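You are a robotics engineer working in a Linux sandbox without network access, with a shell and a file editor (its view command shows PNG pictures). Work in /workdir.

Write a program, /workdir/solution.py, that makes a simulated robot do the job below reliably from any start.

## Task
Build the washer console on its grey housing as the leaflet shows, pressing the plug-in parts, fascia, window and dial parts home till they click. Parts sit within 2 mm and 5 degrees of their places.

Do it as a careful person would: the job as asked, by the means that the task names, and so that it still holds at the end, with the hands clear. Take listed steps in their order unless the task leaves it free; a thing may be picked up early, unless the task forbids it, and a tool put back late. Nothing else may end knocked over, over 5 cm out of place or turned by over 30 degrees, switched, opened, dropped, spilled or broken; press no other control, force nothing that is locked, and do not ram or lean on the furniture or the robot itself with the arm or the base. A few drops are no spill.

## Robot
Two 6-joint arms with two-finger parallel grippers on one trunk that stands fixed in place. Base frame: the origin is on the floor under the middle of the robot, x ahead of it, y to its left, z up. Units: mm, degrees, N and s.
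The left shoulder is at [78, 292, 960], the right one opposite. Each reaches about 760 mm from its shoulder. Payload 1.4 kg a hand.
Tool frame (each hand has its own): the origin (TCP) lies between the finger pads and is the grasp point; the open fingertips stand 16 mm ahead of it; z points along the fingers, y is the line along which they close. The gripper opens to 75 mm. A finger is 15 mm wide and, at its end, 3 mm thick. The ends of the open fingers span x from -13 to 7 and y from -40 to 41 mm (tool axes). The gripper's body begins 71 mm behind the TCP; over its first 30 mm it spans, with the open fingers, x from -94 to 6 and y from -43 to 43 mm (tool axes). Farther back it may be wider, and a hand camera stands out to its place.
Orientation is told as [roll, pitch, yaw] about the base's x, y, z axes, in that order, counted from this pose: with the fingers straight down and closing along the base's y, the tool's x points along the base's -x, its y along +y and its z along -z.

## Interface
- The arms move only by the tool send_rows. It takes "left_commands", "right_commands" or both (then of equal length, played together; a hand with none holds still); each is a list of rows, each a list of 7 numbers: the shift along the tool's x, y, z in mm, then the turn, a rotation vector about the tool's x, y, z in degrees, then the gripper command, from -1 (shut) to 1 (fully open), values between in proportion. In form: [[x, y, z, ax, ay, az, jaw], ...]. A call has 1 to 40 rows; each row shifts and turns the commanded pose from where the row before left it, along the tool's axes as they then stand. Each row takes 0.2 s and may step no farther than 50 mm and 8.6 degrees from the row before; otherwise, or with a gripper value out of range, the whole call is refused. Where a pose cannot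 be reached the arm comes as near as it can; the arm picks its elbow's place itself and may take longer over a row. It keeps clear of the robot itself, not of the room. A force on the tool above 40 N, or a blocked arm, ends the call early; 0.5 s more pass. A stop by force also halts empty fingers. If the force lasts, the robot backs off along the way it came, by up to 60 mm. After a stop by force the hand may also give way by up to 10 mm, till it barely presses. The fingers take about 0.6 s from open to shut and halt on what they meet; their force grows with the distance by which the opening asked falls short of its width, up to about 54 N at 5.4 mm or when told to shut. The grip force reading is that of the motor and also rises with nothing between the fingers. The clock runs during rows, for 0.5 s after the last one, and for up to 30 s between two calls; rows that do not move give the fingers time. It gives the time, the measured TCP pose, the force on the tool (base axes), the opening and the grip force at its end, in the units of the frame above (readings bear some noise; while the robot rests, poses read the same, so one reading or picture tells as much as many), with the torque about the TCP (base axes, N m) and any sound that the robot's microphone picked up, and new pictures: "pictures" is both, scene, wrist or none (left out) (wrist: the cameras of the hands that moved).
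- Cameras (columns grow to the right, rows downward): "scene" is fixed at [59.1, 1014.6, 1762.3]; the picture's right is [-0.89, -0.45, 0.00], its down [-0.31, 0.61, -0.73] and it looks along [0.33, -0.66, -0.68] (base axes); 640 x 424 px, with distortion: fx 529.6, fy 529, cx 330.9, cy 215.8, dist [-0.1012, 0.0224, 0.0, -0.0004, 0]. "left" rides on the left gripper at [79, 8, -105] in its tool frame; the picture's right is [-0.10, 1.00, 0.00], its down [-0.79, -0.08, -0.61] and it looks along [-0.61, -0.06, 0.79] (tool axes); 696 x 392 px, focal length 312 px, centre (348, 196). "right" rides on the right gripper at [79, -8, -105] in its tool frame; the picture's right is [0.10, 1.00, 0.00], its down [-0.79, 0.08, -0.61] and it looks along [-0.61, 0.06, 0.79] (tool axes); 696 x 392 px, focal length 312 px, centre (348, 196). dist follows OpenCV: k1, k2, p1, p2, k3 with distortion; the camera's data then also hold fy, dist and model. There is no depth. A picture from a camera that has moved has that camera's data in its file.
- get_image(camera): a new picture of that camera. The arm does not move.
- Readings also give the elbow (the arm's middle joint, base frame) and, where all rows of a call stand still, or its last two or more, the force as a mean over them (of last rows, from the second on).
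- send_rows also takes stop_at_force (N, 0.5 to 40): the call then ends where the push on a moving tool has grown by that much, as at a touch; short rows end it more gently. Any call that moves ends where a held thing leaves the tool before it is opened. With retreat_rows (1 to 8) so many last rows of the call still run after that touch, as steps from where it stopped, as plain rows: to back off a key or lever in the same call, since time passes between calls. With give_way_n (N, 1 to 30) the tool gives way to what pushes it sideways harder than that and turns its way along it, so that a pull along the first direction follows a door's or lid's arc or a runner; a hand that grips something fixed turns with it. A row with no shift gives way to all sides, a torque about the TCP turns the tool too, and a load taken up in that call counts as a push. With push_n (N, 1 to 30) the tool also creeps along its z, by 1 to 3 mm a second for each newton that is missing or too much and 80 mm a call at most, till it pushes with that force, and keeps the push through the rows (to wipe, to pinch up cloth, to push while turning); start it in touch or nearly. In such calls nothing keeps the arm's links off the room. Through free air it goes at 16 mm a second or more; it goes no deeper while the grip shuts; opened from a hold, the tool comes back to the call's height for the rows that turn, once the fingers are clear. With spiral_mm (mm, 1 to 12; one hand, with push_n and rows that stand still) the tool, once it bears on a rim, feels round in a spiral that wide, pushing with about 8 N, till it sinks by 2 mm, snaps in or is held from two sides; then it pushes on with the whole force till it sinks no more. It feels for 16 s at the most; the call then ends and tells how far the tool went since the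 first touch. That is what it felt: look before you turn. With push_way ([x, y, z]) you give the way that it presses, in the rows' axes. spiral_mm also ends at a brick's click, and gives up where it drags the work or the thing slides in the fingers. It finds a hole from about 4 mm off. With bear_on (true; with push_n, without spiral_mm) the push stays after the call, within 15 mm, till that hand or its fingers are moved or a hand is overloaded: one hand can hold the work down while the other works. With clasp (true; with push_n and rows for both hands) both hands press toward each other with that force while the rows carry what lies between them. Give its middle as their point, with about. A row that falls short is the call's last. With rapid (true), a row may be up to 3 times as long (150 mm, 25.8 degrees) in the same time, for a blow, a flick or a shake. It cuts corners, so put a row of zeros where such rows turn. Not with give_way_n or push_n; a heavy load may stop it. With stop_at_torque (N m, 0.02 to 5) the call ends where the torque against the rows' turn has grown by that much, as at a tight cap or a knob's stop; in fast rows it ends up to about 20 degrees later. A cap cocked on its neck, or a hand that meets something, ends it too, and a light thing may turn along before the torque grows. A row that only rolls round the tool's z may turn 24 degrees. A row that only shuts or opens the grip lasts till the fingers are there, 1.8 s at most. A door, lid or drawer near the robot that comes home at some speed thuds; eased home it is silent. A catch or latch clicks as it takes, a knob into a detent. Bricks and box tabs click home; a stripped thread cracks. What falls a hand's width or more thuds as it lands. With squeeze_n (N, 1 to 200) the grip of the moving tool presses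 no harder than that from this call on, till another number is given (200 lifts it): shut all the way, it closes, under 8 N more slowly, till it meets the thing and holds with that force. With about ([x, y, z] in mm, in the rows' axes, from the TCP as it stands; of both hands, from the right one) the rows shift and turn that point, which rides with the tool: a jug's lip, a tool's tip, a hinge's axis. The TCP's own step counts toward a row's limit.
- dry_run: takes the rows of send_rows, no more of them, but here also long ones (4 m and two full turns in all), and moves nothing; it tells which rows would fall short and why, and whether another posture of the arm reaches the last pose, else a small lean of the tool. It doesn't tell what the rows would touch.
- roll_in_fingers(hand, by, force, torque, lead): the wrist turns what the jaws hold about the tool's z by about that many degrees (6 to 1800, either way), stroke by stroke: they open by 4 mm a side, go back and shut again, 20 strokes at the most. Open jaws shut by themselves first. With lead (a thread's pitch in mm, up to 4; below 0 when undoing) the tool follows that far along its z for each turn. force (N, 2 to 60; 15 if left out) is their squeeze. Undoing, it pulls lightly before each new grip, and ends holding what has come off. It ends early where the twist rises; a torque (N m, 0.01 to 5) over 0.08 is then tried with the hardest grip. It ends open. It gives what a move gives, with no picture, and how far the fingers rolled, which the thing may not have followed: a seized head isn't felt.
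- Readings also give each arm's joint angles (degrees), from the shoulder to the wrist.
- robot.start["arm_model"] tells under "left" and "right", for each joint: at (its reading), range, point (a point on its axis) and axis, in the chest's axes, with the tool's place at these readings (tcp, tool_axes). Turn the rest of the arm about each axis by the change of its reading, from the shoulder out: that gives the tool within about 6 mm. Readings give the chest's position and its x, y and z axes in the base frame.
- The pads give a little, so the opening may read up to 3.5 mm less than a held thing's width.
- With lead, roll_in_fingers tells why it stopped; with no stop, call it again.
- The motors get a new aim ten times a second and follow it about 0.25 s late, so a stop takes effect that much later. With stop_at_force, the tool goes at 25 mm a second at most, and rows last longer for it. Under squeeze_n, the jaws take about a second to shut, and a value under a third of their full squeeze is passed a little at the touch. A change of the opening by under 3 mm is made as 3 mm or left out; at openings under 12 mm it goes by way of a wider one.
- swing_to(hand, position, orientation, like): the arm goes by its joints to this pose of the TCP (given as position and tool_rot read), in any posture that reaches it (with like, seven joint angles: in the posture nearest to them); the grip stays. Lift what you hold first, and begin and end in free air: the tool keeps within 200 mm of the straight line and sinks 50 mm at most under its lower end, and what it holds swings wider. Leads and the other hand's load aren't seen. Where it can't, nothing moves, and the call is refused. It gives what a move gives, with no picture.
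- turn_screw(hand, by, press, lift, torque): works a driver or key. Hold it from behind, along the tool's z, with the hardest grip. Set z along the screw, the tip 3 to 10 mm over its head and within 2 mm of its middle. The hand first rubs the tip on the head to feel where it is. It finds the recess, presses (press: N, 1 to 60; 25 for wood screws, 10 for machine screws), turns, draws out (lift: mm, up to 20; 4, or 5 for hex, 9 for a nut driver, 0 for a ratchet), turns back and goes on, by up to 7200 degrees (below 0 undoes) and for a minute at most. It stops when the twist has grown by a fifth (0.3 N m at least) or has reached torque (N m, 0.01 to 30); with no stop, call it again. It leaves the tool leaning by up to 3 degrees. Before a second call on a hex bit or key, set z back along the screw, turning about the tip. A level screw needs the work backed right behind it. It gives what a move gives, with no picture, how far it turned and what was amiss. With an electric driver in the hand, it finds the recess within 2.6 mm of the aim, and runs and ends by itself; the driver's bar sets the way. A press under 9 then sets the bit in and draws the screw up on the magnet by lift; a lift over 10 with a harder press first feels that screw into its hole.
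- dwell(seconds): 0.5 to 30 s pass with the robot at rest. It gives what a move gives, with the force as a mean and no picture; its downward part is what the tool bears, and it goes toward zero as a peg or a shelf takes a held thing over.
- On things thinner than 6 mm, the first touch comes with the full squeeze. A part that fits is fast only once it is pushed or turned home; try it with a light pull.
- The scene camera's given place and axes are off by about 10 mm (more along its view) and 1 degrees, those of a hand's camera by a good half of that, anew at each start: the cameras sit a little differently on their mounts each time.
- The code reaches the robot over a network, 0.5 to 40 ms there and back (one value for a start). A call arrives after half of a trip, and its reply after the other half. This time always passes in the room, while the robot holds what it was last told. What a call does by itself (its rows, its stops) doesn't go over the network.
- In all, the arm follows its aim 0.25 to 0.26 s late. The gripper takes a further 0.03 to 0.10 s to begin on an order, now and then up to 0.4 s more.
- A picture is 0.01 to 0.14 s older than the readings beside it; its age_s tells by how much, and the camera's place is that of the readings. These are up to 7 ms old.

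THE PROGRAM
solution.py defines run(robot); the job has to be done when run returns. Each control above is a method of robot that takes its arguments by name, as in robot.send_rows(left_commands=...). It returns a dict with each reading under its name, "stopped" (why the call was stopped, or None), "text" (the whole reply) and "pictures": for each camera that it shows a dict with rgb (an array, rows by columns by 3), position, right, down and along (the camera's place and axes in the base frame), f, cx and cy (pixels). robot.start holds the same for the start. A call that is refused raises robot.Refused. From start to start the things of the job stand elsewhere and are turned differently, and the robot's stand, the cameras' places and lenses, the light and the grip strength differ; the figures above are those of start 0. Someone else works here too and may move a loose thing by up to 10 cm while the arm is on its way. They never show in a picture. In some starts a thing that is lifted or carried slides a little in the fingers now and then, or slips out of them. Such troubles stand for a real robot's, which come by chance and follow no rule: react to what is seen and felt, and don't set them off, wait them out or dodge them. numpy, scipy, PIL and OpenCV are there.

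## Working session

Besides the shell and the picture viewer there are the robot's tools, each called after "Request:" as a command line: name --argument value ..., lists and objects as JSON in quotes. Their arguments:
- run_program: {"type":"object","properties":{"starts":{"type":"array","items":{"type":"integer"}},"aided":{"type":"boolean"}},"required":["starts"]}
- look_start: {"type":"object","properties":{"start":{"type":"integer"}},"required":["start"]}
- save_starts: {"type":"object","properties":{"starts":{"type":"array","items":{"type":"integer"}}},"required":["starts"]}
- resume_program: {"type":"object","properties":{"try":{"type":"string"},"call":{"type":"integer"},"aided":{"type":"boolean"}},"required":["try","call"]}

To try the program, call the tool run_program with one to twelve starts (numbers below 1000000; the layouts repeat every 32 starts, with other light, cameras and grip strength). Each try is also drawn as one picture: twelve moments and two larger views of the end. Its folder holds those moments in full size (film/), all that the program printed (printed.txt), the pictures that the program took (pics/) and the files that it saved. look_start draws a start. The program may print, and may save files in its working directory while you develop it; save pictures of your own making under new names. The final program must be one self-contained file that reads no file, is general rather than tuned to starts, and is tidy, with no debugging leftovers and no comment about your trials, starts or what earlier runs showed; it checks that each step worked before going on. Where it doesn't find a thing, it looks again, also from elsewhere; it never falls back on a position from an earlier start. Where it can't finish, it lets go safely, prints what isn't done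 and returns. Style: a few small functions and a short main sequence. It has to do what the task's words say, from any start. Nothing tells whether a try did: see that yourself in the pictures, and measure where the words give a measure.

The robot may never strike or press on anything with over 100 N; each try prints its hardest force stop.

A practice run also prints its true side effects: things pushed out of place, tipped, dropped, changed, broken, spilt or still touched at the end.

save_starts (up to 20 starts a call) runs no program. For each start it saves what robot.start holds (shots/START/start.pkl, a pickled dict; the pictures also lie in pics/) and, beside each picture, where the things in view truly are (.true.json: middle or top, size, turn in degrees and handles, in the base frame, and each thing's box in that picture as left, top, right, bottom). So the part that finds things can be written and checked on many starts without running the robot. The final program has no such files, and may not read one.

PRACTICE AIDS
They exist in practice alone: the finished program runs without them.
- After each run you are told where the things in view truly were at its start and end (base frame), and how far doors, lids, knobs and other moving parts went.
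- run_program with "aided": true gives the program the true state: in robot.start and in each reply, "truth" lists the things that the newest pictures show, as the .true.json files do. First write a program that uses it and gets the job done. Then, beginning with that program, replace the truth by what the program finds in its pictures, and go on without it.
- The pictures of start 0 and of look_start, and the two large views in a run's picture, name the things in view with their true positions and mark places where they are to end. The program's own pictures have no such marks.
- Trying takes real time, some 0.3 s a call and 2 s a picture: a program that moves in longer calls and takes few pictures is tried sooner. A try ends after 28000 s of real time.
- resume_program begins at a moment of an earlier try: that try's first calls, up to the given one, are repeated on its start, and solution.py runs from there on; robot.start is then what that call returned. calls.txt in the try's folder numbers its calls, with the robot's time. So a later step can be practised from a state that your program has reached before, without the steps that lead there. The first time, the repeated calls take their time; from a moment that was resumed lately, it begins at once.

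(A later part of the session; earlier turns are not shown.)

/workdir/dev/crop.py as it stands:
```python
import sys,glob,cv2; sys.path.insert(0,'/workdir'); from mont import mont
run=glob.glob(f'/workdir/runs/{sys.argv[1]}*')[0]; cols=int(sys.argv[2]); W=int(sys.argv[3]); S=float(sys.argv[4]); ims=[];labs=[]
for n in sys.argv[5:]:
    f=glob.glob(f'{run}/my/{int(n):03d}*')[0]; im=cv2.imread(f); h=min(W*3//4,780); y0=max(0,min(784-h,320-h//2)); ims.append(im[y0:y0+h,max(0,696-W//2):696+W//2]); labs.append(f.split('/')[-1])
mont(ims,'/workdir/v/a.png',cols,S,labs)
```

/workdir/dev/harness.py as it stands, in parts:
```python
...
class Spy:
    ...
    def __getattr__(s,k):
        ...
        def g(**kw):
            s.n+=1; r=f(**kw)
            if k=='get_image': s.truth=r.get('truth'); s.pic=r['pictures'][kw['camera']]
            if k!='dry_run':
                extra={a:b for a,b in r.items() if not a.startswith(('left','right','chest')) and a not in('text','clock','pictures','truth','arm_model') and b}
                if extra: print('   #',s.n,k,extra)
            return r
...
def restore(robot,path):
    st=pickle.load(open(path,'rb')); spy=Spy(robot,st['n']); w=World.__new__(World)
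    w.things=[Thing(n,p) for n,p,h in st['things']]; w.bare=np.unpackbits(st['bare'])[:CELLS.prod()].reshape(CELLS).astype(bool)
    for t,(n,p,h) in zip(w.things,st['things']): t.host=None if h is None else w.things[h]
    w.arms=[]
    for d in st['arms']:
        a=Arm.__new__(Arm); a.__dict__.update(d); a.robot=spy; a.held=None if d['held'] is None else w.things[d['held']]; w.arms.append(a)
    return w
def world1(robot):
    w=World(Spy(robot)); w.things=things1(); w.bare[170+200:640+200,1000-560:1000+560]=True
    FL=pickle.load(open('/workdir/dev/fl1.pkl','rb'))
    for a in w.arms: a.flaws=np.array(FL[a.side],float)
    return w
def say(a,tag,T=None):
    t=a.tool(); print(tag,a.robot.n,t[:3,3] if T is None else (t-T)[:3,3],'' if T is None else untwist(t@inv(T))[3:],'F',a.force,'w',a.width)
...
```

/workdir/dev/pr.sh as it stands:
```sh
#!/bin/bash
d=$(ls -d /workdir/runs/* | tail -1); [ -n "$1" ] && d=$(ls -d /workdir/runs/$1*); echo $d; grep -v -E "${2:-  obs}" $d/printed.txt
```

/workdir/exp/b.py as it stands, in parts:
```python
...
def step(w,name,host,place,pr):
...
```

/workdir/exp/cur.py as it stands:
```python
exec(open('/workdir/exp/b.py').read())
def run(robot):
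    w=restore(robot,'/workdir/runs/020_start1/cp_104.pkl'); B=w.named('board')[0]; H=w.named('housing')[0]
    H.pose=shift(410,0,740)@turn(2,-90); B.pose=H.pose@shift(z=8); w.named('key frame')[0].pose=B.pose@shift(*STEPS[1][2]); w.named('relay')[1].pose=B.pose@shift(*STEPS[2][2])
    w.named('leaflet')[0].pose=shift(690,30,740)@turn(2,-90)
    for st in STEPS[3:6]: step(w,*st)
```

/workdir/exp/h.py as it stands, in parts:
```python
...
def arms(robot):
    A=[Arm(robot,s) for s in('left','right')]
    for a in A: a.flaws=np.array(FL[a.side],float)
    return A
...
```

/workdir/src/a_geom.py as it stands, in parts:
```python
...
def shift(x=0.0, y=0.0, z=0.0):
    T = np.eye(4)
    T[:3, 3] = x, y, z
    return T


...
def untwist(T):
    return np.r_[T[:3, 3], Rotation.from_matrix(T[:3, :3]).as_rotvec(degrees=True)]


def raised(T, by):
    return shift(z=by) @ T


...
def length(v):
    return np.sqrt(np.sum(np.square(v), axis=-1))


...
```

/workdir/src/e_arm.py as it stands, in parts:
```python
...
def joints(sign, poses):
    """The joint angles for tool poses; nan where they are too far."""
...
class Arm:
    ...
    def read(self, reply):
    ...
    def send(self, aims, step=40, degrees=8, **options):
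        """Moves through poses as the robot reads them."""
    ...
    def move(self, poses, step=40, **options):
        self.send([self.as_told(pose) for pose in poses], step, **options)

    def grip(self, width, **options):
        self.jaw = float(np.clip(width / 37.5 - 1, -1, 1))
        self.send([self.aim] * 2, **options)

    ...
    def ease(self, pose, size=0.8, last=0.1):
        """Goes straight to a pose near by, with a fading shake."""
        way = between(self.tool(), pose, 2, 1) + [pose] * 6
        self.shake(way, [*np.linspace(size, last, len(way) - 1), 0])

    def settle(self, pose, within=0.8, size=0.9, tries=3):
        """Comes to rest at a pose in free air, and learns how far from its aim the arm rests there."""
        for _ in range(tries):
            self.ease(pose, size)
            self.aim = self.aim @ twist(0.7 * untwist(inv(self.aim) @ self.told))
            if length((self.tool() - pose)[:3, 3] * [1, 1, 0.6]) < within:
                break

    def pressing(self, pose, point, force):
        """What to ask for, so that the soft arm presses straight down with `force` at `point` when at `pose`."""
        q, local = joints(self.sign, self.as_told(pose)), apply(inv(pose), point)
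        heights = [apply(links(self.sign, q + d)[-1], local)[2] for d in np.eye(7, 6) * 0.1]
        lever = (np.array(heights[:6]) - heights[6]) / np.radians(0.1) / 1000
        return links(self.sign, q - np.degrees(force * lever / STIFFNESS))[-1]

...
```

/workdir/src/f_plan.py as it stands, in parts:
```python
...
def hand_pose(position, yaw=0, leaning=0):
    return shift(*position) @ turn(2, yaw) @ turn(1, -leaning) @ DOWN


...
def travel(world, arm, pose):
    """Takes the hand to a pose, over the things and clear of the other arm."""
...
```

```bash
cd /workdir; dev/pr.sh | head -150
```

```text
/workdir/runs/022_start1
MOVE relay left 19.0 False leans 45.0 45.0 [332.55  35.69 747.34]
    grip 105 [ 0.17 -0.25 -0.11] [-0.1  -0.09 -0.  ] F [ 0.4 -0.3 -1. ] w 28.2
    ease 109 [ 1.59 -1.5   2.37] [-0.16 -0.04 -0.31] F [ 0.2 -0.1  0.7] w 28.2
    ease 110 [ 0.3  -0.49 -0.46] [0.2  0.01 0.14] F [-0.1 -0.2  0.4] w 28.2
    ease 112 [-0.01  0.26  0.15] [-0.11 -0.07 -0.04] F [-0.2  0.6  0.4] w 28.2
    grip 113 [0.19 0.32 0.2 ] [ 0.09 -0.08  0.06] F [ 0.5 -0.5  0. ] w 18.7
in hand [-0.75 -0.07 -0.26  0.06 -0.23 -0.03] w 18.7
    ease 119 [ 0.43 -0.04 -0.13] [0.09 0.11 0.02] F [-0.2  0.   0. ] w 18.7
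    ease 121 [ 2.18 -1.87  5.73] [-1.16 -0.32 -0.05] F [-0.2  1.8  6.6] w 18.7
    grip 122 [-0.02 -0.33  0.88] [-0.19 -0.09 -0.03] F [-0.3 -1.   0.3] w 27.7
    ease 123 [ 0.04 -0.11 -1.61] [ 0.18  0.17 -0.05] F [0.4 0.  0. ] w 27.7
stood [ 3.33  0.29 -0.39  0.28 -2.03  1.17]
CHECKPOINT stood 125
MOVE relay right 19.0 False leans 2.0 0.0 [324.9   44.49 747.2 ]
    grip 126 [-0.1  -0.02 -0.  ] [ 0. -0. -0.] F [-0.5  0.8  0.9] w 28.2
    ease 132 [-0.55 -0.52  0.72] [-0.07 -0.13 -0.01] F [-0.7 -0.9 -0.5] w 28.2
    ease 134 [1.13 1.44 2.46] [ 0.34 -0.15  0.03] F [-0.5  0.   0.8] w 28.2
    ease 135 [0.04 1.64 1.55] [0.31 0.05 0.03] F [-0.7 -0.5  2. ] w 28.2
    ease 136 [-0.16  1.74  1.45] [0.21 0.03 0.03] F [-0.3 -0.1  2. ] w 28.2
    grip 137 [0.08 1.39 0.21] [ 0.53 -0.09 -0.06] F [-0.4  1.   1.8] w 18.3
in hand [ 0.27  0.12  1.    0.33 -0.54 -0.1 ] w 18.3
    ease 143 [-0.82 -3.22 -4.25] [-0.62  0.21 -0.17] F [-1.2 -1.5 -0.2] w 18.3
    ease 144 [-0.17  0.27 -2.16] [0.07 0.02 0.13] F [-0.4 -1.1 -0.8] w 18.3
    ease 146 [ 0.93 -0.45  3.75] [-0.29  0.05  0.02] F [ 0.5 -0.1  1.1] w 18.3
    grip 147 [-0.04 -0.09  0.  ] [-0.   -0.    0.02] F [0.1 0.2 0.4] w 27.3
    ease 148 [-0.72 -0.41 -1.69] [-0.41 -0.1  -0.03] F [1.3 0.4 0.3] w 27.3
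stood [ 0.88 -0.   -0.44 -0.28 -1.29  0.05]
CHECKPOINT stood 150
MOVE relay left 19.0 True leans 35.0 55.0 [422.87  84.42 749.44]
    grip 151 [0.38 0.37 0.79] [ 0.15 -0.13  0.03] F [ 0.9 -0.4  0.7] w 27.7
    ease 157 [-0.09 -0.25 -0.03] [-0.17  0.03 -0.16] F [-1.1 -0.3 -0.4] w 27.7
    ease 159 [-0.3   0.41 -0.09] [-0.1  -0.11  0.11] F [-0.1 -0.8  0.6] w 27.7
    grip 160 [ 0.49 -0.63  1.6 ] [ 0.16 -0.11  0.12] F [ 0.3 -0.9  2.3] w 18.0
in hand [ 0.08  0.12  1.2  -0.15  2.35  0.35] w 18.0
    ease 166 [-1.49  0.09 -2.43] [ 0.28  0.47 -0.06] F [-0.4 -0.2 -0.8] w 18.0
    ease 167 [-0.42  0.2  -1.05] [0.15 0.08 0.17] F [-0.2 -0.4 -0.3] w 18.0
hover [-0.25 -1.14  9.   -0.37  0.07 -0.04]
CHECKPOINT hover relay 168
   => [ 1.62  3.31  4.99  1.49  0.1  -0.12]
   truth [('relay', [422.0, 83.0, 765.0], 90.0, 5, [755.0, 776.0]), ('relay', [423.0, 118.0, 760.0], 90.0, 1, [751.0, 770.0])]
CHECKPOINT in 170
F 6 171 [ 0.82 -3.08  3.3 ] [-0.43 -0.6  -0.29] F [ 1.3 -0.7  6.5] w 18.0
   truth [('relay', [423.0, 83.0, 765.0], 90.0, 5, [755.0, 776.0]), ('relay', [423.0, 118.0, 760.0], 90.0, 1, [751.0, 770.0])]
F 12 173 [-0.97 -1.99  0.94] [-0.36  0.18 -0.32] F [ 1.2 -0.1 10. ] w 18.0
   truth [('relay', [422.0, 83.0, 765.0], 90.0, 4, [754.0, 775.0]), ('relay', [423.0, 118.0, 760.0], 90.0, 1, [751.0, 770.0])]
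   # 175 send_rows {'heard': 'snap'}
F 18 175 [-4.77  1.18 -6.65] [ 0.71  1.42 -0.61] F [ 1.1 -0.9 16.7] w 18.0
   truth [('relay', [421.0, 85.0, 760.0], 90.0, 4, [750.0, 770.0]), ('relay', [422.0, 119.0, 760.0], 90.0, 1, [751.0, 770.0])]
    grip 178 [ 1.77 -1.38  1.38] [-0.23 -0.29  0.1 ] F [-0.6 -0.2  0.1] w 23.1
    ease 179 [ 0.67 -0.29  0.26] [-0.04  0.01  0.03] F [ 0.4  0.1 -0.8] w 23.1
   => [ 0.02  0.02 -0.06  0.13  0.03 -0.09] support 0.5374275969845597
   truth [('relay', [419.0, 86.0, 761.0], 90.0, 2, [750.0, 771.0]), ('relay', [419.0, 120.0, 761.0], 91.0, 1, [751.0, 770.0])]
CHECKPOINT done relay 181
MOVE capacitor left 18.0 False leans 1.0 0.0 [324.9   44.49 745.2 ]
    grip 182 [-0.05  0.41 -0.25] [0.22 0.18 0.12] F [-0.4  0.3  0.3] w 27.1
    ease 186 [ 0.64 -0.48  0.96] [ 0.17 -0.2   0.04] F [0.3 0.5 0.1] w 27.1
    ease 188 [ 0.62 -0.9   1.88] [-0.26 -0.14 -0.03] F [-0.2  0.3  0.1] w 27.1
    ease 189 [ 0.18  1.28 -1.4 ] [ 0.19  0.14 -0.13] F [-0.9 -1.7 -0.1] w 27.1
    ease 190 [ 0.15 -0.62 -0.72] [ 0.07 -0.02 -0.03] F [ 0.  -0.3 -0.1] w 27.1
    grip 191 [-0.26 -0.05 -0.01] [-0.08  0.06 -0.06] F [-0.2 -0.2  0.8] w 17.2
in hand [-0.14 -0.11 -0.88  0.09 -0.82 -0.16] w 17.2
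    ease 197 [-0.28 -1.17  1.58] [-0.08 -0.06 -0.1 ] F [ 0.6 -0.8  0.1] w 17.2
    ease 198 [-0.73  1.1  -1.2 ] [0.15 0.13 0.18] F [ 0.2  0.1 -0.6] w 17.2
    ease 199 [ 0.73 -0.27  0.2 ] [ 0.06 -0.02 -0.11] F [-0.1  0.8  0.1] w 17.2
    ease 201 [ 0.5  -0.48  5.49] [-0.13 -0.2   0.08] F [-0.6  0.4  2.3] w 17.2
    grip 202 [ 0.05 -0.14 -1.22] [-0.19 -0.11 -0.08] F [ 0.7 -0.1  0.5] w 26.2
    ease 203 [-0.99  0.97 -1.97] [ 0.02  0.23 -0.02] F [-0.4  0.4 -0.4] w 26.2
stood [-0.33 -0.04  2.08  0.05  0.06  0.22]
CHECKPOINT stood 205
MOVE capacitor left 18.0 False leans 35.0 55.0 [320.  36. 740.]
    grip 206 [ 0.35 -0.47  0.7 ] [-0.   -0.    0.04] F [ 0.2 -0.3  0.7] w 26.2
    ease 210 [-0.14  0.59 -0.2 ] [-0.19 -0.01 -0.03] F [-0.2 -0.1  1.1] w 26.2
    ease 212 [0.2  0.28 2.18] [-0.09 -0.2  -0.05] F [-0.6 -0.8  0.5] w 26.2
    ease 213 [-0.19 -0.42  1.36] [0.05 0.01 0.01] F [-0.6  0.4  1.5] w 26.2
    ease 214 [ 0.2  -0.15  1.37] [ 0.21 -0.1  -0.09] F [ 0.4 -0.9  0.5] w 26.2
    grip 215 [0.16 1.35 1.92] [ 0.45 -0.21  0.  ] F [ 0.6 -2.   3.3] w 16.9
in hand [-1.46  0.04  2.22 -0.06  2.28 -0.22] w 16.9
    ease 221 [ 0.79 -0.19 -2.84] [ 0.01 -0.14  0.17] F [ 0.  -0.3  0.3] w 16.9
    ease 222 [-1.6   0.1  -1.42] [-0.15  0.38  0.02] F [ 0.2 -0.5 -0.7] w 16.9
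    ease 223 [ 0.76 -0.38 -0.12] [-0.08 -0.02 -0.01] F [ 0.5  0.  -0.4] w 16.9
    ease 225 [ 1.96 -2.31  5.16] [-0.94 -0.54 -0.45] F [0.4 1.3 1.8] w 16.9
    grip 226 [-1.08  2.06 -3.66] [0.65 0.37 0.45] F [0.4 0.2 0.8] w 26.0
    ease 227 [-0.21 -0.37 -0.91] [-0.06  0.38 -0.12] F [ 0.5  0.4 -0.4] w 26.0
stood [-2.2   2.95  0.09  0.94  0.51 -0.59]
CHECKPOINT stood 229
MOVE capacitor left 18.0 True leans 6.0 5.0 [419.05  54.74 749.84]
    grip 230 [-0.1  0.   0.2] [ 0.    0.   -0.05] F [ 0.1 -0.3 -0.1] w 26.0
    ease 234 [-0.34 -0.13  0.39] [-0.03 -0.   -0.02] F [1.7 0.1 0. ] w 26.0
    ease 236 [-0.35  0.19  0.33] [ 0.06 -0.08 -0.08] F [0.7 0.  0.6] w 26.0
    grip 237 [-0.03 -0.21 -0.01] [-0.1   0.01 -0.17] F [-0.7 -0.6  0.7] w 16.9
in hand [-0.1  -0.04  0.22  0.02 -1.97 -0.17] w 16.9
    ease 243 [ 0.34 -0.11 -2.16] [-0.05 -0.02 -0.01] F [0.7 0.  0.1] w 16.9
    ease 244 [ 0.33 -0.41 -0.26] [-0.05  0.08  0.09] F [ 0.4 -0.1  1.3] w 16.9
hover [ 0.58 -1.08  9.45 -0.87  0.   -0.01]
CHECKPOINT hover capacitor 245
   => [ 0.15  2.32  2.16  0.49 -0.39  0.16]
   truth [('film capacitor', [419.0, 55.0, 766.0], 91.0, 2, [756.0, 776.0])]
CHECKPOINT in 247
F 6 248 [2.03 0.63 0.48] [-0.09 -0.31  0.21] F [-0.5  0.3  5.6] w 16.9
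   truth [('film capacitor', [419.0, 55.0, 765.0], 91.0, 2, [755.0, 775.0])]
F 12 250 [ 2.42  1.72 -0.39] [ 0.31 -0.42  0.29] F [ 0.5 -0.7 10.1] w 16.9
   truth [('film capacitor', [419.0, 55.0, 765.0], 91.0, 1, [755.0, 775.0])]
   # 252 send_rows {'heard': 'snap'}
F 18 252 [ 2.52  1.44 -4.6 ] [ 0.21 -0.42  0.14] F [ 0.8 -2.2  9.5] w 16.9
   truth [('film capacitor', [419.0, 54.0, 761.0], 91.0, 1, [751.0, 770.0])]
    grip 255 [-1.44  1.24  0.33] [0.3  0.28 0.03] F [ 0.4 -0.1 -0.2] w 22.0
    ease 256 [ 0.03  0.31 -1.57] [0.2  0.09 0.05] F [ 1.  -0.1  0.8] w 22.0
   => [ 0.37 -0.04  0.07 -0.09  0.15  0.06] support 0.512588338500178
   truth [('film capacitor', [418.0, 55.0, 760.0], 91.0, 2, [750.0, 770.0])]
CHECKPOINT done capacitor 258
MOVE buzzer left 14 True leans 25.0 25.0 [418.5   27.01 749.25]
    grip 259 [ 0.02 -0.03 -0.1 ] [-0.   -0.    0.03] F [-0.3  0.3 -0.5] w 22.0
    ease 263 [-1.26  0.74 -0.65] [0.14 0.13 0.05] F [-2.9  1.4  0.6] w 22.0
    ease 264 [1.29 0.33 1.92] [ 0.23 -0.03 -0.16] F [ 3.3 -1.7 -1.8] w 22.0
    ease 265 [ 0.9  -0.57 -0.63] [-0.18 -0.02 -0.03] F [ 0.8  0.2 -0.2] w 22.0
    ease 267 [-1.83 -0.79 -0.83] [ 0.04  0.29 -0.19] F [0.3 0.2 0.3] w 22.0
    ease 268 [1.13 0.88 0.42] [-0.   -0.27  0.14] F [ 0.1  0.4 -0.4] w 22.0
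    ease 269 [-1.03  0.9  -1.93] [0.08 0.01 0.29] F [ 2.5 -0.4  0.1] w 22.0
    grip 270 [0.34 0.13 0.6 ] [ 0.08 -0.05 -0.01] F [0.7 0.1 0.1] w 12.8
in hand [-2.17 -0.05 -0.97  0.3  -1.79  0.2 ] w 12.8
    ease 276 [ 0.55 -0.37  1.28] [-0.11 -0.13  0.02] F [ 0.1 -0.1  0. ] w 12.8
    ease 277 [-0.82 -0.68  0.29] [-0.02 -0.04 -0.04] F [0.7 0.  0.1] w 12.8
    ease 278 [ 0.17  0.72 -0.11] [ 0.08 -0.03 -0.2 ] F [-0.1  0.3  0.6] w 12.8
hover [-0.98  0.14  9.68 -0.91  0.17 -0.05]
CHECKPOINT hover buzzer 279
   => [-0.05  1.81  1.19  0.1  -0.19  0.15]
   truth [('buzzer', [419.0, 27.0, 760.0], -85.0, 1, [752.0, 769.0])]
CHECKPOINT in 281
F 6 282 [ 1.23  1.14 -0.2 ] [-0.   -0.1   0.16] F [0.4 0.3 5.6] w 12.8
   truth [('buzzer', [418.0, 27.0, 760.0], -85.0, 1, [751.0, 768.0])]
F 12 284 [ 0.53  1.64 -1.68] [ 0.09 -0.01  0.21] F [-0.2  0.  12.1] w 12.8
   truth [('buzzer', [418.0, 27.0, 760.0], -85.0, 1, [751.0, 768.0])]
   # 286 send_rows {'heard': 'snap'}
F 18 286 [-0.77  2.34 -3.75] [0.46 0.57 0.16] F [-1.3  0.6 17.8] w 12.8
   truth [('buzzer', [418.0, 27.0, 759.0], -85.0, 1, [750.0, 767.0])]
    grip 289 [-0.5   0.23 -0.3 ] [-0.    0.09  0.1 ] F [ 0.4  0.1 -0.9] w 17.8
    ease 290 [-1.22  0.21 -1.58] [-0.    0.49  0.07] F [-0.3  0.3 -0.1] w 17.8
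   => [-0.02  0.1   0.3  -0.38 -0.04 -0.  ] support 0.2786965536190092
   truth [('buzzer', [418.0, 27.0, 759.0], -85.0, 0, [751.0, 767.0])]
CHECKPOINT done buzzer 292
```

```bash
cd /workdir; python3 dev/crop.py 022 4 380 1.0 6 12 13 23 25 26 31 35 36 37 39 40 41 43 44 45
```

```text
(no output)
```

View /workdir/v/a.png

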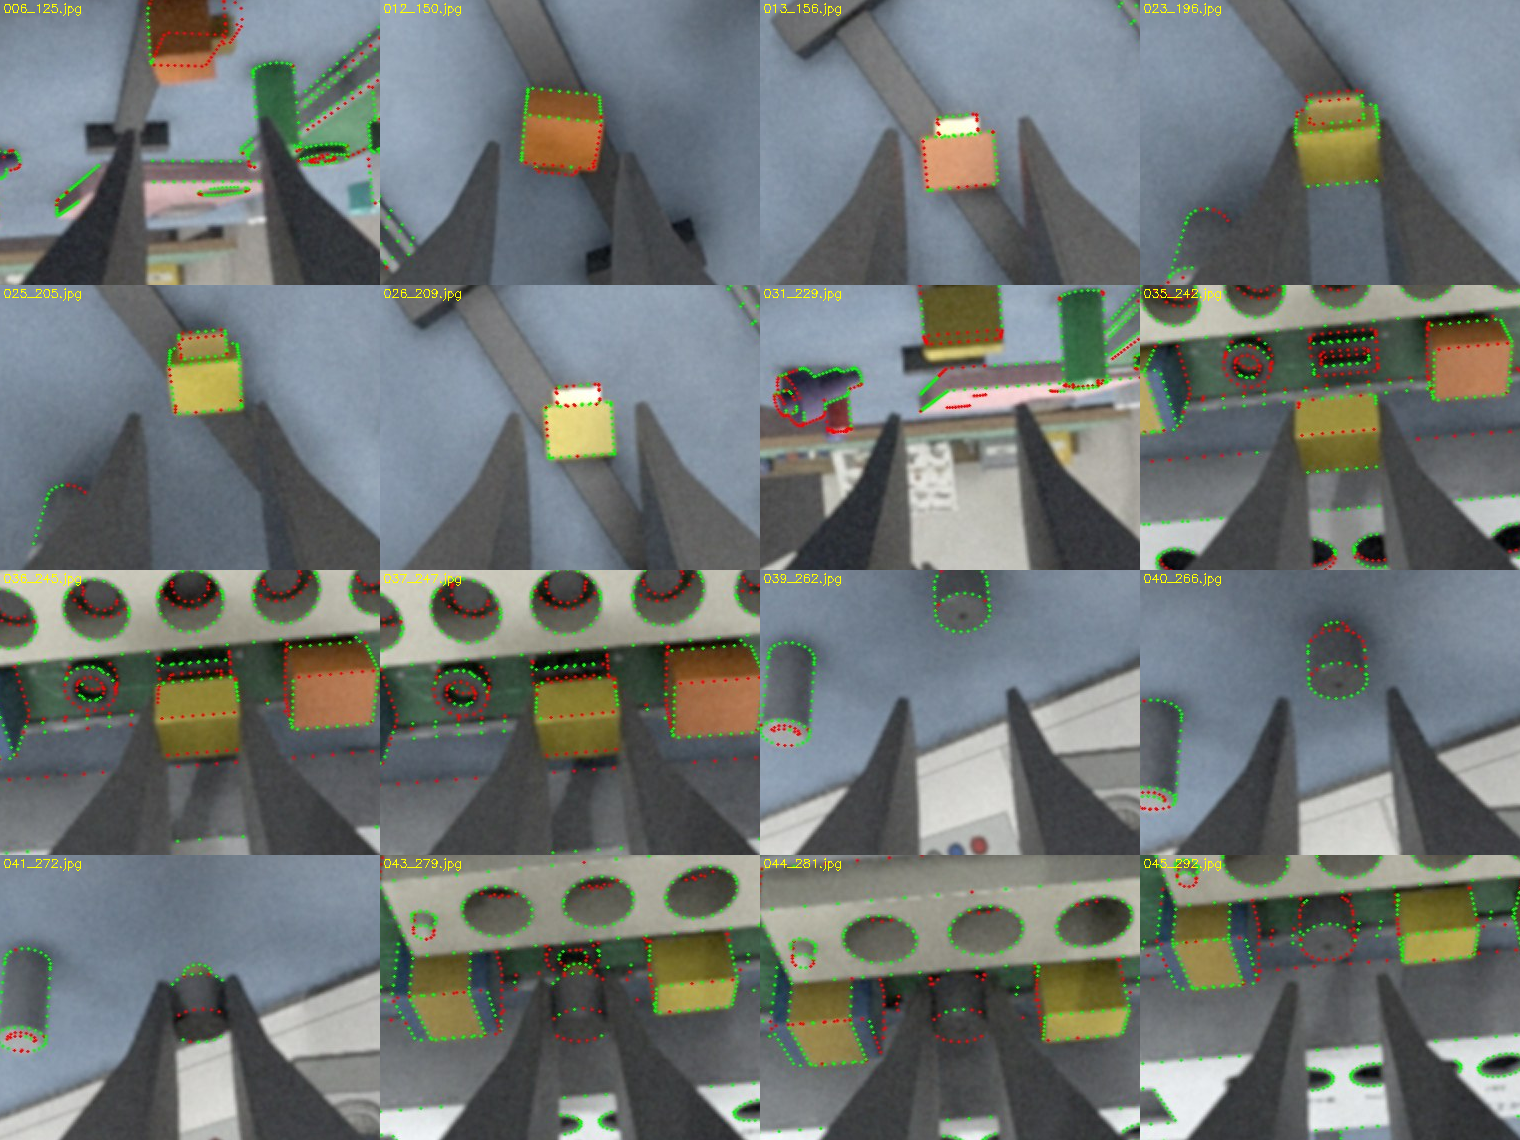

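```bash
cd /workdir; python3 - <<'E'
p='/workdir/exp/cur.py'
open(p,'w').write('''exec(open('/workdir/exp/b.py').read())
def run(robot):
    w=restore(robot,'/workdir/runs/022_start1/cp_292.pkl'); w.bare[200+280:200+350,1000-130:1000+130]=False
    for st in STEPS[6:9]: step(w,*st)
''')
E
```

```text
(no output)
```

Request:
resume_program --try "022_start1" --call 292 --aided true

```text
start 1: the program crashed; ended at 590 s after 48 calls; force stops 0; side effects: wb display is still touched; picture: runs/023_start1/film.png
truly, at the start (base frame, mm): console housing middle [410.0, 0.0, 749.0], turned -90.0 degrees; circuit board middle [315.0, 0.0, 763.0], turned -90.0 degrees; key frame middle [540.0, 266.0, 746.0], turned -105.0 degrees; red push key middle [243.0, -179.0, 755.0], turned 113.0 degrees; blue push key middle [218.0, -269.0, 755.0], turned -95.0 degrees; grey push key middle [586.0, 17.0, 755.0], turned -54.0 degrees; grey push key middle [207.0, 159.0, 755.0], turned 65.0 degrees; grey push key middle [255.0, 19.0, 755.0], turned -30.0 degrees; green push key middle [359.0, -21.0, 755.0], turned 96.0 degrees; light ring middle [534.0, -303.0, 751.0], turned 24.0 degrees; console fascia middle [490.0, -14.0, 756.0], turned -89.0 degrees; relay middle [611.0, 236.0, 747.0], turned -3.0 degrees; relay middle [321.0, 203.0, 747.0], turned -22.0 degrees; film capacitor middle [207.0, 57.0, 745.0], turned 56.0 degrees; buzzer middle [588.0, 78.0, 748.0], turned -117.0 degrees; time display middle [502.0, 404.0, 746.0], turned -48.0 degrees
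truly, at the end (base frame, mm): console housing middle [410.0, 0.0, 749.0], turned -89.0 degrees; circuit board middle [410.0, 1.0, 760.0], turned -89.0 degrees; key frame middle [396.0, 64.0, 756.0], turned 91.0 degrees; red push key middle [243.0, -179.0, 755.0], turned 113.0 degrees; blue push key middle [218.0, -269.0, 755.0], turned -95.0 degrees; grey push key middle [586.0, 17.0, 755.0], turned -54.0 degrees; grey push key middle [255.0, 19.0, 755.0], turned -30.0 degrees; green push key middle [359.0, -21.0, 755.0], turned 96.0 degrees; light ring middle [534.0, -303.0, 751.0], turned 24.0 degrees; console fascia middle [490.0, -14.0, 756.0], turned -89.0 degrees; relay middle [420.0, 85.0, 761.0], turned 91.0 degrees; relay middle [419.0, 119.0, 761.0], turned 92.0 degrees; film capacitor middle [421.0, 53.0, 761.0], turned 91.0 degrees; buzzer middle [421.0, 26.0, 760.0], turned -84.0 degrees; time display middle [411.0, -45.0, 765.0], turned -88.0 degrees; selector rotor middle [247.0, -125.0, 750.0], turned -87.0 degrees

    grip 315 [ 0.2  -0.16  0.3 ] [-0.04 -0.07  0.  ] F [-0.3 -0.2 -0.5] w 58.1
  obs 7 call 318 l drift [ 0.53 -0.01  0.54 -0.22 -0.   -0.12] 0.4s
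    ease 319 [-0.45  0.56 -0.49] [ 0.09 -0.12  0.18] F [ 0.1 -0.1 -0.4] w 58.1
  obs 8 call 320 l drift [ 0.56 -0.17  0.77 -0.19 -0.01 -0.12] 0.4s
    ease 321 [ 0.32 -0.35 -0.21] [ 0.02  0.01 -0.02] F [ 0.3  0.  -0.6] w 58.1
    grip 322 [ 0.19 -0.11 -0.  ] [ 0.01  0.01 -0.2 ] F [ 0.3 -0.3 -0.5] w 49.1
  obs 9 call 324 l drift [ 0.72 -0.2   0.98 -0.17  0.03 -0.2 ] 0.4s
in hand [-0.26 -0.42 -0.08  0.48  1.33  0.1 ] w 49.1
  obs 10 call 327 l drift [ 0.19 -0.44  0.14  0.22  0.03 -0.09] 0.4s
    ease 328 [-0.62 -0.86  1.39] [-0.11  0.1  -0.22] F [ 0.6 -0.7  0.4] w 49.1
    ease 329 [-0.49  0.71 -0.77] [ 0.1   0.19 -0.02] F [-0.7 -0.3  0.3] w 49.1
    ease 330 [-0.4   0.4  -1.56] [ 0.1  -0.01  0.08] F [ 0.2  0.9 -1. ] w 49.1
  obs 11 call 331 l drift [ 0.14  0.01  0.5   0.24  0.12 -0.09] 0.4s
hover [-1.25  0.34  9.16  0.15  0.14  0.13]
CHECKPOINT hover display 331
  obs 12 call 333 l drift [ 0.11 -0.58 -0.57  0.25  0.17  0.01] 0.4s
   => [0.94 0.6  6.21 1.85 0.19 0.07]
   truth [('time display', [409.0, -45.0, 770.0], -89.0, 2, [761.0, 778.0])]
CHECKPOINT in 333
F 6 334 [-2.64 -1.33  0.43] [ 0.18  0.06 -0.53] F [-0.8  0.5  4.4] w 49.1
   truth [('time display', [407.0, -45.0, 765.0], -89.0, 0, [757.0, 773.0])]
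F 12 336 [-4.   -1.23 -1.38] [ 0.12  0.65 -0.6 ] F [-0.8 -0.8 11.8] w 49.1
   truth [('time display', [407.0, -45.0, 765.0], -89.0, 0, [757.0, 773.0])]
F 18 338 [-5.06  0.03 -3.03] [ 0.49  0.94 -0.71] F [ 0.3 -0.5 17.1] w 49.1
   truth [('time display', [407.0, -45.0, 765.0], -89.0, 0, [757.0, 773.0])]
   # 340 send_rows {'stopped': 'stopped in row 10 (left hand): the arm was blocked; the commanded pose is now the measured one', 'heard': 'snap', 'stops so far': 1, 'stopped in row 10 (left hand)': 'the arm was blocked; the commanded pose is now the measured one'}
Traceback (most recent call last):
  File "<string>", line 4, in run
  File "<string>", line 21, in step
  File "/workdir/src/e_arm.py", line 116, in send
    raise Trouble(self.reply["stopped"] or "a pose is out of reach")
<run_path>.Trouble: stopped in row 10 (left hand): the arm was blocked; the commanded pose is now the measured one
```

```bash
cd /workdir; dev/pr.sh "" "  obs|  ease|  grip" | head -150
```

```text
/workdir/runs/023_start1
MOVE display left 50 False leans 42.0 35.0 [323.22 191.57 746.39]
in hand [ 0.1  -0.47 -0.16  0.41  1.07  0.3 ] w 49.1
stood [ 0.35  0.14  0.36 -0.39 -0.3  -0.06]
CHECKPOINT stood 314
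MOVE display left 50 True leans 10.0 45.0 [407.16 -43.62 755.78]
in hand [-0.26 -0.42 -0.08  0.48  1.33  0.1 ] w 49.1
hover [-1.25  0.34  9.16  0.15  0.14  0.13]
CHECKPOINT hover display 331
   => [0.94 0.6  6.21 1.85 0.19 0.07]
   truth [('time display', [409.0, -45.0, 770.0], -89.0, 2, [761.0, 778.0])]
CHECKPOINT in 333
F 6 334 [-2.64 -1.33  0.43] [ 0.18  0.06 -0.53] F [-0.8  0.5  4.4] w 49.1
   truth [('time display', [407.0, -45.0, 765.0], -89.0, 0, [757.0, 773.0])]
F 12 336 [-4.   -1.23 -1.38] [ 0.12  0.65 -0.6 ] F [-0.8 -0.8 11.8] w 49.1
   truth [('time display', [407.0, -45.0, 765.0], -89.0, 0, [757.0, 773.0])]
F 18 338 [-5.06  0.03 -3.03] [ 0.49  0.94 -0.71] F [ 0.3 -0.5 17.1] w 49.1
   truth [('time display', [407.0, -45.0, 765.0], -89.0, 0, [757.0, 773.0])]
   # 340 send_rows {'stopped': 'stopped in row 10 (left hand): the arm was blocked; the commanded pose is now the measured one', 'heard': 'snap', 'stops so far': 1, 'stopped in row 10 (left hand)': 'the arm was blocked; the commanded pose is now the measured one'}
Traceback (most recent call last):
  File "<string>", line 4, in run
  File "<string>", line 21, in step
  File "/workdir/src/e_arm.py", line 116, in send
    raise Trouble(self.reply["stopped"] or "a pose is out of reach")
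<run_path>.Trouble: stopped in row 10 (left hand): the arm was blocked; the commanded pose is now the measured one
```

```bash
cd /workdir; cat > exp/cur.py <<'E'
def run(robot):
    w=world1(robot); arm=w.arms[0]; arm.grip(0,squeeze_n=30)
    for P,ln in(((430,-5,743.3),0),((500,150,740),10),((560,110,740),25),((575,-30,740),35)):
        T=hand_pose(P,0,ln)@shift(z=-16); travel(w,arm,raised(T,15)); arm.settle(raised(T,5)); arm.ease(T)
        for F in range(5,40,5):
            try: A=arm.pressing(T,np.array(P),F); arm.send([A],step=6); say(arm,f'F {F} off {untwist(inv(arm.told)@A)}',T)
            except Trouble as e: print(F,e); say(arm,'',T); break
        arm.move([raised(T,8)],step=10); arm.settle(raised(T,5)); arm.ease(T)
        try: arm.send([arm.aim]*20,push_n=28,push_way=list(map(float,-arm.told[2,:3]))); say(arm,'push_n',T)
        except Trouble as e: print(e)
        arm.send([arm.aim]*2,stop_at_force=40); say(arm,'then',T)
        for k in range(12):
            if arm.force[2]<3: break
            arm.aim=arm.told; arm.send([raised(arm.told,12)],step=6); say(arm,'back',T)
        arm.aim=arm.told; arm.move([raised(T,30)],step=10); arm.settle(raised(T,30),tries=4)
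E
```

```text
(no output)
```

Request:
run_program --starts '[1]' --aided true

```text
start 1: the program crashed; ended at 81 s after 45 calls; force stops 0; side effects: none; picture: runs/024_start1/film.png
truly, at the start (base frame, mm): console housing middle [410.0, 0.0, 749.0], turned -90.0 degrees; circuit board middle [315.0, 0.0, 763.0], turned -90.0 degrees; key frame middle [540.0, 266.0, 746.0], turned -105.0 degrees; red push key middle [243.0, -179.0, 755.0], turned 113.0 degrees; blue push key middle [218.0, -269.0, 755.0], turned -95.0 degrees; grey push key middle [586.0, 17.0, 755.0], turned -54.0 degrees; grey push key middle [207.0, 159.0, 755.0], turned 65.0 degrees; grey push key middle [255.0, 19.0, 755.0], turned -30.0 degrees; green push key middle [359.0, -21.0, 755.0], turned 96.0 degrees; light ring middle [534.0, -303.0, 751.0], turned 24.0 degrees; console fascia middle [490.0, -14.0, 756.0], turned -89.0 degrees; relay middle [611.0, 236.0, 747.0], turned -3.0 degrees; relay middle [321.0, 203.0, 747.0], turned -22.0 degrees; film capacitor middle [207.0, 57.0, 745.0], turned 56.0 degrees; buzzer middle [588.0, 78.0, 748.0], turned -117.0 degrees; time display middle [502.0, 404.0, 746.0], turned -48.0 degrees
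truly, at the end (base frame, mm): console housing middle [411.0, -1.0, 749.0], turned -90.0 degrees; circuit board middle [315.0, 0.0, 763.0], turned -90.0 degrees; key frame middle [540.0, 266.0, 746.0], turned -105.0 degrees; red push key middle [243.0, -179.0, 755.0], turned 113.0 degrees; blue push key middle [218.0, -269.0, 755.0], turned -95.0 degrees; grey push key middle [586.0, 17.0, 755.0], turned -54.0 degrees; grey push key middle [207.0, 159.0, 755.0], turned 65.0 degrees; grey push key middle [255.0, 19.0, 755.0], turned -30.0 degrees; green push key middle [359.0, -21.0, 755.0], turned 96.0 degrees; light ring middle [534.0, -303.0, 751.0], turned 24.0 degrees; console fascia middle [490.0, -14.0, 756.0], turned -89.0 degrees; relay middle [611.0, 236.0, 747.0], turned -3.0 degrees; relay middle [321.0, 203.0, 747.0], turned -22.0 degrees; film capacitor middle [207.0, 57.0, 745.0], turned 56.0 degrees; buzzer middle [588.0, 78.0, 748.0], turned -117.0 degrees; time display middle [502.0, 404.0, 746.0], turned -48.0 degrees
-0.9  0.   0. ] w 0.0
   # 34 send_rows {'stops so far': 1}
   # 35 send_rows {'stops so far': 1}
    ease 35 [-0.66  0.75 -0.9 ] [ 0.15 -0.23 -0.04] F [ 0.6 -0.5  0.3] w 0.0
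   # 36 send_rows {'stops so far': 1}
    ease 36 [ 0.31 -0.36  0.57] [-0.14 -0.12  0.02] F [-0.1  0.3 -0.1] w 0.0
   # 37 send_rows {'stops so far': 1}
    ease 37 [ 1.51 -0.27  1.96] [-0.04 -0.13  0.13] F [-2.1  1.  -0.4] w 0.0
   # 38 send_rows {'stops so far': 1}
F 5 off [14.57  4.45 13.87 -0.98  2.39  0.12] 38 [ 0.96 -0.15  0.96] [-0.04 -0.02  0.01] F [ 0.9 -0.8  5.8] w 0.0
   # 39 send_rows {'stops so far': 1}
F 10 off [27.63  8.19 25.51 -1.71  4.65  0.33] 39 [ 0.43  0.51 -0.01] [0.16 0.06 0.12] F [-0.8  0.5  9. ] w 0.0
   # 40 send_rows {'stops so far': 1}
F 15 off [41.56 12.41 36.19 -2.56  7.1   0.45] 40 [ 0.34  0.92 -1.1 ] [ 0.26 -0.04  0.14] F [ 1.9 -0.9 16. ] w 0.0
   # 41 send_rows {'stops so far': 1}
F 20 off [55.11 18.19 46.88 -3.43  9.26  0.39] 41 [ 0.04  1.14 -1.79] [0.36 0.15 0.14] F [ 1.4 -0.6 18.3] w 0.0
   # 42 send_rows {'stops so far': 1}
F 25 off [68.98 22.24 56.4  -4.26 11.42  0.63] 42 [-0.6   1.46 -3.08] [0.47 0.34 0.2 ] F [-0.2 -0.5 23.9] w 0.0
   # 43 send_rows {'stops so far': 1}
F 30 off [81.49 25.8  65.19 -5.   13.38  0.8 ] 43 [-2.46  2.32 -5.04] [0.67 0.72 0.18] F [ 1.   0.  28.5] w 0.0
   # 44 send_rows {'stops so far': 1}
F 35 off [93.1  29.92 70.77 -5.74 15.34  0.88] 44 [-4.73  3.32 -9.81] [0.88 1.11 0.18] F [ 0.8 -1.5 31.2] w 0.0
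   # 45 send_rows {'stopped': 'stopped in row 1 (left hand): the arm was blocked (hand on something outside); the commanded pose is now the measured one', 'stops so far': 2, 'stopped in row 1 (left hand)': 'the arm was blocked (hand on something outside); the commanded pose is now the measured one'}
Traceback (most recent call last):
  File "<string>", line 8, in run
  File "/workdir/src/e_arm.py", line 125, in move
    self.send([self.as_told(pose) for pose in poses], step, **options)
    ~~~~~~~~~^^^^^^^^^^^^^^^^^^^^^^^^^^^^^^^^^^^^^^^^^^^^^^^^^^^^^^^^^
  File "/workdir/src/e_arm.py", line 116, in send
    raise Trouble(self.reply["stopped"] or "a pose is out of reach")
<run_path>.Trouble: stopped in row 1 (left hand): the arm was blocked (hand on something outside); the commanded pose is now the measured one
```

```bash
cd /workdir; dev/pr.sh "" "  obs|  ease|  grip|^back" | cut -c1-170 | head -70
```

```text
/workdir/runs/024_start1
F 5 off [ 4.23  7.15 24.8  -1.81  0.87 -0.04] 8 [ 1.15 -0.43  8.05] [-0.24 -0.18 -0.02] F [-1.7  1.2 10.6] w 0.0
F 10 off [ 8.4  13.53 40.61 -3.37  1.74 -0.02] 9 [ 1.45 -0.24  7.35] [-0.25 -0.38 -0.02] F [ 0.6  0.7 16.4] w 0.0
F 15 off [12.04 19.94 55.87 -4.53  2.02 -0.06] 10 [1.42 0.2  6.17] [ 0.16  0.   -0.07] F [-1.3 -0.1 19. ] w 0.0
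F 20 off [17.53 26.   70.99 -6.09  2.9   0.12] 11 [1.46 0.59 5.28] [ 0.15 -0.2  -0.08] F [-1.2  0.8 25.1] w 0.0
F 25 off [21.7  31.   84.62 -7.26  3.18  0.32] 12 [0.51 1.77 2.8 ] [ 0.56  0.18 -0.1 ] F [ 0.3 -0.3 30.1] w 0.0
   # 13 send_rows {'stopped': 'stopped in row 4 (left hand): the arm was blocked (hand on something outside); the commanded pose is now the measured one', 'stops so far':
30 stopped in row 4 (left hand): the arm was blocked (hand on something outside); the commanded pose is now the measured one
 13 [-4.45  1.9  11.97] [0.4  1.37 0.01] F [0.  0.6 0.4] w 0.0
   # 14 send_rows {'stops so far': 1}
   # 15 send_rows {'stops so far': 1}
   # 16 send_rows {'stops so far': 1}
   # 17 send_rows {'stops so far': 1}
   # 18 send_rows {'stops so far': 1}
   # 19 send_rows {'stops so far': 1}
push_n 19 [-0.09 -2.02  5.19] [-0.41  0.83 -0.37] F [-4.1  2.6 26.8] w 0.0
   # 20 send_rows {'stops so far': 1}
then 20 [-0.1  -2.12  5.18] [-0.5   0.84 -0.37] F [-4.4  3.5 25.1] w 0.0
   # 21 send_rows {'stops so far': 1}
   # 22 send_rows {'stops so far': 1}
   # 23 send_rows {'stops so far': 1}
   # 24 send_rows {'stops so far': 1}
   # 25 send_rows {'stops so far': 1}
   # 26 send_rows {'stops so far': 1}
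   # 27 send_rows {'stops so far': 1}
   # 28 send_rows {'stops so far': 1}
   # 29 send_rows {'stops so far': 1}
   # 30 send_rows {'stops so far': 1}
   # 31 send_rows {'stops so far': 1}
   # 32 send_rows {'stops so far': 1}
   # 34 send_rows {'stops so far': 1}
   # 35 send_rows {'stops so far': 1}
   # 36 send_rows {'stops so far': 1}
   # 37 send_rows {'stops so far': 1}
   # 38 send_rows {'stops so far': 1}
F 5 off [14.57  4.45 13.87 -0.98  2.39  0.12] 38 [ 0.96 -0.15  0.96] [-0.04 -0.02  0.01] F [ 0.9 -0.8  5.8] w 0.0
   # 39 send_rows {'stops so far': 1}
F 10 off [27.63  8.19 25.51 -1.71  4.65  0.33] 39 [ 0.43  0.51 -0.01] [0.16 0.06 0.12] F [-0.8  0.5  9. ] w 0.0
   # 40 send_rows {'stops so far': 1}
F 15 off [41.56 12.41 36.19 -2.56  7.1   0.45] 40 [ 0.34  0.92 -1.1 ] [ 0.26 -0.04  0.14] F [ 1.9 -0.9 16. ] w 0.0
   # 41 send_rows {'stops so far': 1}
F 20 off [55.11 18.19 46.88 -3.43  9.26  0.39] 41 [ 0.04  1.14 -1.79] [0.36 0.15 0.14] F [ 1.4 -0.6 18.3] w 0.0
   # 42 send_rows {'stops so far': 1}
F 25 off [68.98 22.24 56.4  -4.26 11.42  0.63] 42 [-0.6   1.46 -3.08] [0.47 0.34 0.2 ] F [-0.2 -0.5 23.9] w 0.0
   # 43 send_rows {'stops so far': 1}
F 30 off [81.49 25.8  65.19 -5.   13.38  0.8 ] 43 [-2.46  2.32 -5.04] [0.67 0.72 0.18] F [ 1.   0.  28.5] w 0.0
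   # 44 send_rows {'stops so far': 1}
F 35 off [93.1  29.92 70.77 -5.74 15.34  0.88] 44 [-4.73  3.32 -9.81] [0.88 1.11 0.18] F [ 0.8 -1.5 31.2] w 0.0
   # 45 send_rows {'stopped': 'stopped in row 1 (left hand): the arm was blocked (hand on something outside); the commanded pose is now the measured one', 'stops so far':
Traceback (most recent call last):
  File "<string>", line 8, in run
  File "/workdir/src/e_arm.py", line 125, in move
    self.send([self.as_told(pose) for pose in poses], step, **options)
    ~~~~~~~~~^^^^^^^^^^^^^^^^^^^^^^^^^^^^^^^^^^^^^^^^^^^^^^^^^^^^^^^^^
  File "/workdir/src/e_arm.py", line 116, in send
    raise Trouble(self.reply["stopped"] or "a pose is out of reach")
<run_path>.Trouble: stopped in row 1 (left hand): the arm was blocked (hand on something outside); the commanded pose is now the measured one
```

```bash
cd /workdir; sed -i "s/'truth','arm_model')/'truth','arm_model','stops so far') and not a.startswith('stopped in')/" dev/harness.py; cat > exp/cur.py <<'E'
def run(robot):
    w=world1(robot); arm=w.arms[0]; arm.grip(0,squeeze_n=30)
    def tr(f):
        try: f(); return True
        except Trouble as e: return False
    def reset(T):
        tr(lambda:arm.move([raised(T,8)],step=20)); arm.aim=arm.told; tr(lambda:arm.move([raised(T,20)],step=20)); arm.settle(raised(T,12),tries=4,within=2); arm.ease(T)
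    for P,ln in(((600,130,740),25),((625,120,740),40)):
        T=hand_pose(P,-15,ln)@shift(z=-16); print('====',P,ln,joints(1,T)); travel(w,arm,raised(T,15)); arm.settle(raised(T,5)); arm.ease(T)
        for F in range(12,40,3):
            A=arm.pressing(T,np.array(P),F); ok=tr(lambda:arm.send([A],step=8)); say(arm,f'F {F} off {length(untwist(inv(arm.told)@A)[:3]):.0f} dq {joints(1,A)-arm.q}',T)
            if not ok: break
        reset(T)
        for k in range(3):
            tr(lambda:arm.send([arm.aim]*15,push_n=28,push_way=list(map(float,-arm.told[2,:3])))); say(arm,'push_n',T)
        for k in range(12):
            if arm.force[2]<3: break
            arm.aim=arm.told; tr(lambda:arm.send([raised(arm.told,20)],step=10))
        arm.aim=arm.told; reset(T); arm.move([raised(T,20)])
E
```

```text
(no output)
```

Request:
run_program --starts '[1]' --aided true

```text
start 1: the program ran to its end; ended at 112 s after 56 calls; force stops 0; side effects: none; picture: runs/025_start1/film.png
truly, at the start (base frame, mm): console housing middle [410.0, 0.0, 749.0], turned -90.0 degrees; circuit board middle [315.0, 0.0, 763.0], turned -90.0 degrees; key frame middle [540.0, 266.0, 746.0], turned -105.0 degrees; red push key middle [243.0, -179.0, 755.0], turned 113.0 degrees; blue push key middle [218.0, -269.0, 755.0], turned -95.0 degrees; grey push key middle [586.0, 17.0, 755.0], turned -54.0 degrees; grey push key middle [207.0, 159.0, 755.0], turned 65.0 degrees; grey push key middle [255.0, 19.0, 755.0], turned -30.0 degrees; green push key middle [359.0, -21.0, 755.0], turned 96.0 degrees; light ring middle [534.0, -303.0, 751.0], turned 24.0 degrees; console fascia middle [490.0, -14.0, 756.0], turned -89.0 degrees; relay middle [611.0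, 236.0, 747.0], turned -3.0 degrees; relay middle [321.0, 203.0, 747.0], turned -22.0 degrees; film capacitor middle [207.0, 57.0, 745.0], turned 56.0 degrees; buzzer middle [588.0, 78.0, 748.0], turned -117.0 degrees; time display middle [502.0, 404.0, 746.0], turned -48.0 degrees
truly, at the end (base frame, mm): console housing middle [410.0, 0.0, 749.0], turned -90.0 degrees; circuit board middle [315.0, 0.0, 763.0], turned -90.0 degrees; key frame middle [540.0, 266.0, 746.0], turned -105.0 degrees; red push key middle [243.0, -179.0, 755.0], turned 113.0 degrees; blue push key middle [218.0, -269.0, 755.0], turned -95.0 degrees; grey push key middle [586.0, 17.0, 755.0], turned -54.0 degrees; grey push key middle [207.0, 159.0, 755.0], turned 65.0 degrees; grey push key middle [255.0, 19.0, 755.0], turned -30.0 degrees; green push key middle [359.0, -21.0, 755.0], turned 96.0 degrees; light ring middle [534.0, -303.0, 751.0], turned 24.0 degrees; console fascia middle [490.0, -14.0, 756.0], turned -89.0 degrees; relay middle [611.0, 236.0, 747.0], turned -3.0 degrees; relay middle [321.0, 203.0, 747.0], turned -22.0 degrees; film capacitor middle [207.0, 57.0, 745.0], turned 56.0 degrees; buzzer middle [588.0, 78.0, 748.0], turned -117.0 degrees; time display middle [502.0, 404.0, 746.0], turned -48.0 degrees
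he arm was blocked (hand on something outside); the commanded pose is now the measured one'}
F 24 off 163 dq [-0.05  9.86  4.9  11.29  0.14 -0.12] 11 [4.37 0.29 2.9 ] [-0.07 -1.24  0.2 ] F [-0.1  0.   1.8] w 0.0
    ease 14 [-5.95  2.71 -6.5 ] [0.31 1.51 0.08] F [ 1.1 -1.4 -0.7] w 0.0
    ease 15 [-0.08  0.08 -0.56] [-0.04  0.4  -0.12] F [-0.1  0.7  0.4] w 0.0
    ease 16 [ 0.61 -1.51  2.89] [ 0.02 -0.34 -0.09] F [-2.5  1.1  1.4] w 0.0
push_n 17 [ 1.07 -1.76 -1.57] [ 0.19  0.22 -0.24] F [-12.6   3.9  23.7] w 0.0
push_n 18 [ 1.25 -1.8  -1.93] [ 0.34  0.69 -0.21] F [-13.3   5.   28.7] w 0.0
push_n 19 [ 1.25 -1.81 -2.11] [ 0.4   0.88 -0.21] F [-13.7   4.5  27.9] w 0.0
    ease 26 [-2.42  0.59 -3.63] [-0.09  0.5   0.34] F [-0.4 -0.7 -0.1] w 0.0
    ease 27 [-1.25  0.29 -0.94] [0.05 0.37 0.02] F [ 0.2 -0.1 -0.1] w 0.0
    ease 28 [0.81 0.28 3.19] [ 0.02 -0.34  0.01] F [ 0.  -0.3  1.3] w 0.0
==== (625, 120, 740) 40 [18.11 59.09 75.95  5.   92.    2.38]
    ease 32 [ 0.4  -0.29  1.26] [-0.2  -0.24 -0.13] F [-0.1  1.1  0.6] w 0.0
    ease 33 [-1.2   0.03  0.14] [ 0.16  0.16 -0.13] F [ 0.   0.7 -0.2] w 0.0
    ease 34 [0.79 0.61 1.09] [-0.18  0.06  0.11] F [-0.9  0.7 -0.1] w 0.0
    ease 35 [ 2.66 -1.1   3.82] [-0.07 -0.59  0.07] F [-0.9  0.6  0.9] w 0.0
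F 12 off 108 dq [ 0.11  4.84  3.24  8.93 -0.06  0.  ] 36 [-0.57  0.17 -0.65] [0.19 0.25 0.02] F [ 0.3  0.5 13. ] w 0.0
   # 37 send_rows {'stopped': 'stopped in row 4 (left hand): the arm was blocked (hand on something outside); the commanded pose is now the measured one'}
F 15 off 144 dq [ 0.02  6.55  3.59 13.4  -0.15  0.01] 37 [ 6.15 -1.71  6.05] [-0.4  -1.83  0.07] F [-0.8  0.9  0.5] w 0.0
    ease 40 [-7.43  1.68 -3.02] [ 0.37  2.05 -0.15] F [-1.1  0.4  0.1] w 0.0
    ease 41 [-3.17  1.24 -1.98] [ 0.2   0.77 -0.06] F [0.3 0.4 0.4] w 0.0
    ease 42 [-0.61 -0.77 -0.17] [ 0.14  0.07 -0.03] F [ 2.2 -0.2 -0.8] w 0.0
    ease 43 [ 2.07 -0.3   4.02] [-0.15 -0.57  0.  ] F [ 0.  -0.1 -0.7] w 0.0
push_n 44 [ 2.92 -0.15 -0.67] [0.23 0.35 0.16] F [-21.9   7.   27.9] w 0.0
push_n 45 [ 2.99 -0.28 -0.83] [0.35 0.72 0.09] F [-21.9   6.5  28.5] w 0.0
push_n 46 [ 2.93 -0.25 -0.73] [0.35 0.72 0.1 ] F [-21.7   7.2  28.2] w 0.0
    ease 52 [-5.25  2.65 -5.6 ] [ 0.21  1.59 -0.15] F [-2.2  0.   0.3] w 0.0
    ease 53 [-1.69 -1.56 -1.86] [ 0.06  0.09 -0.1 ] F [ 0.5 -0.1 -0.6] w 0.0
    ease 54 [-0.21 -0.28 -0.32] [-0.03 -0.18 -0.2 ] F [ 0.  -0.3  0.1] w 0.0
    ease 55 [ 1.97 -1.39  3.82] [-0.19 -0.45 -0.06] F [-0.2  0.8  1.6] w 0.0
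```

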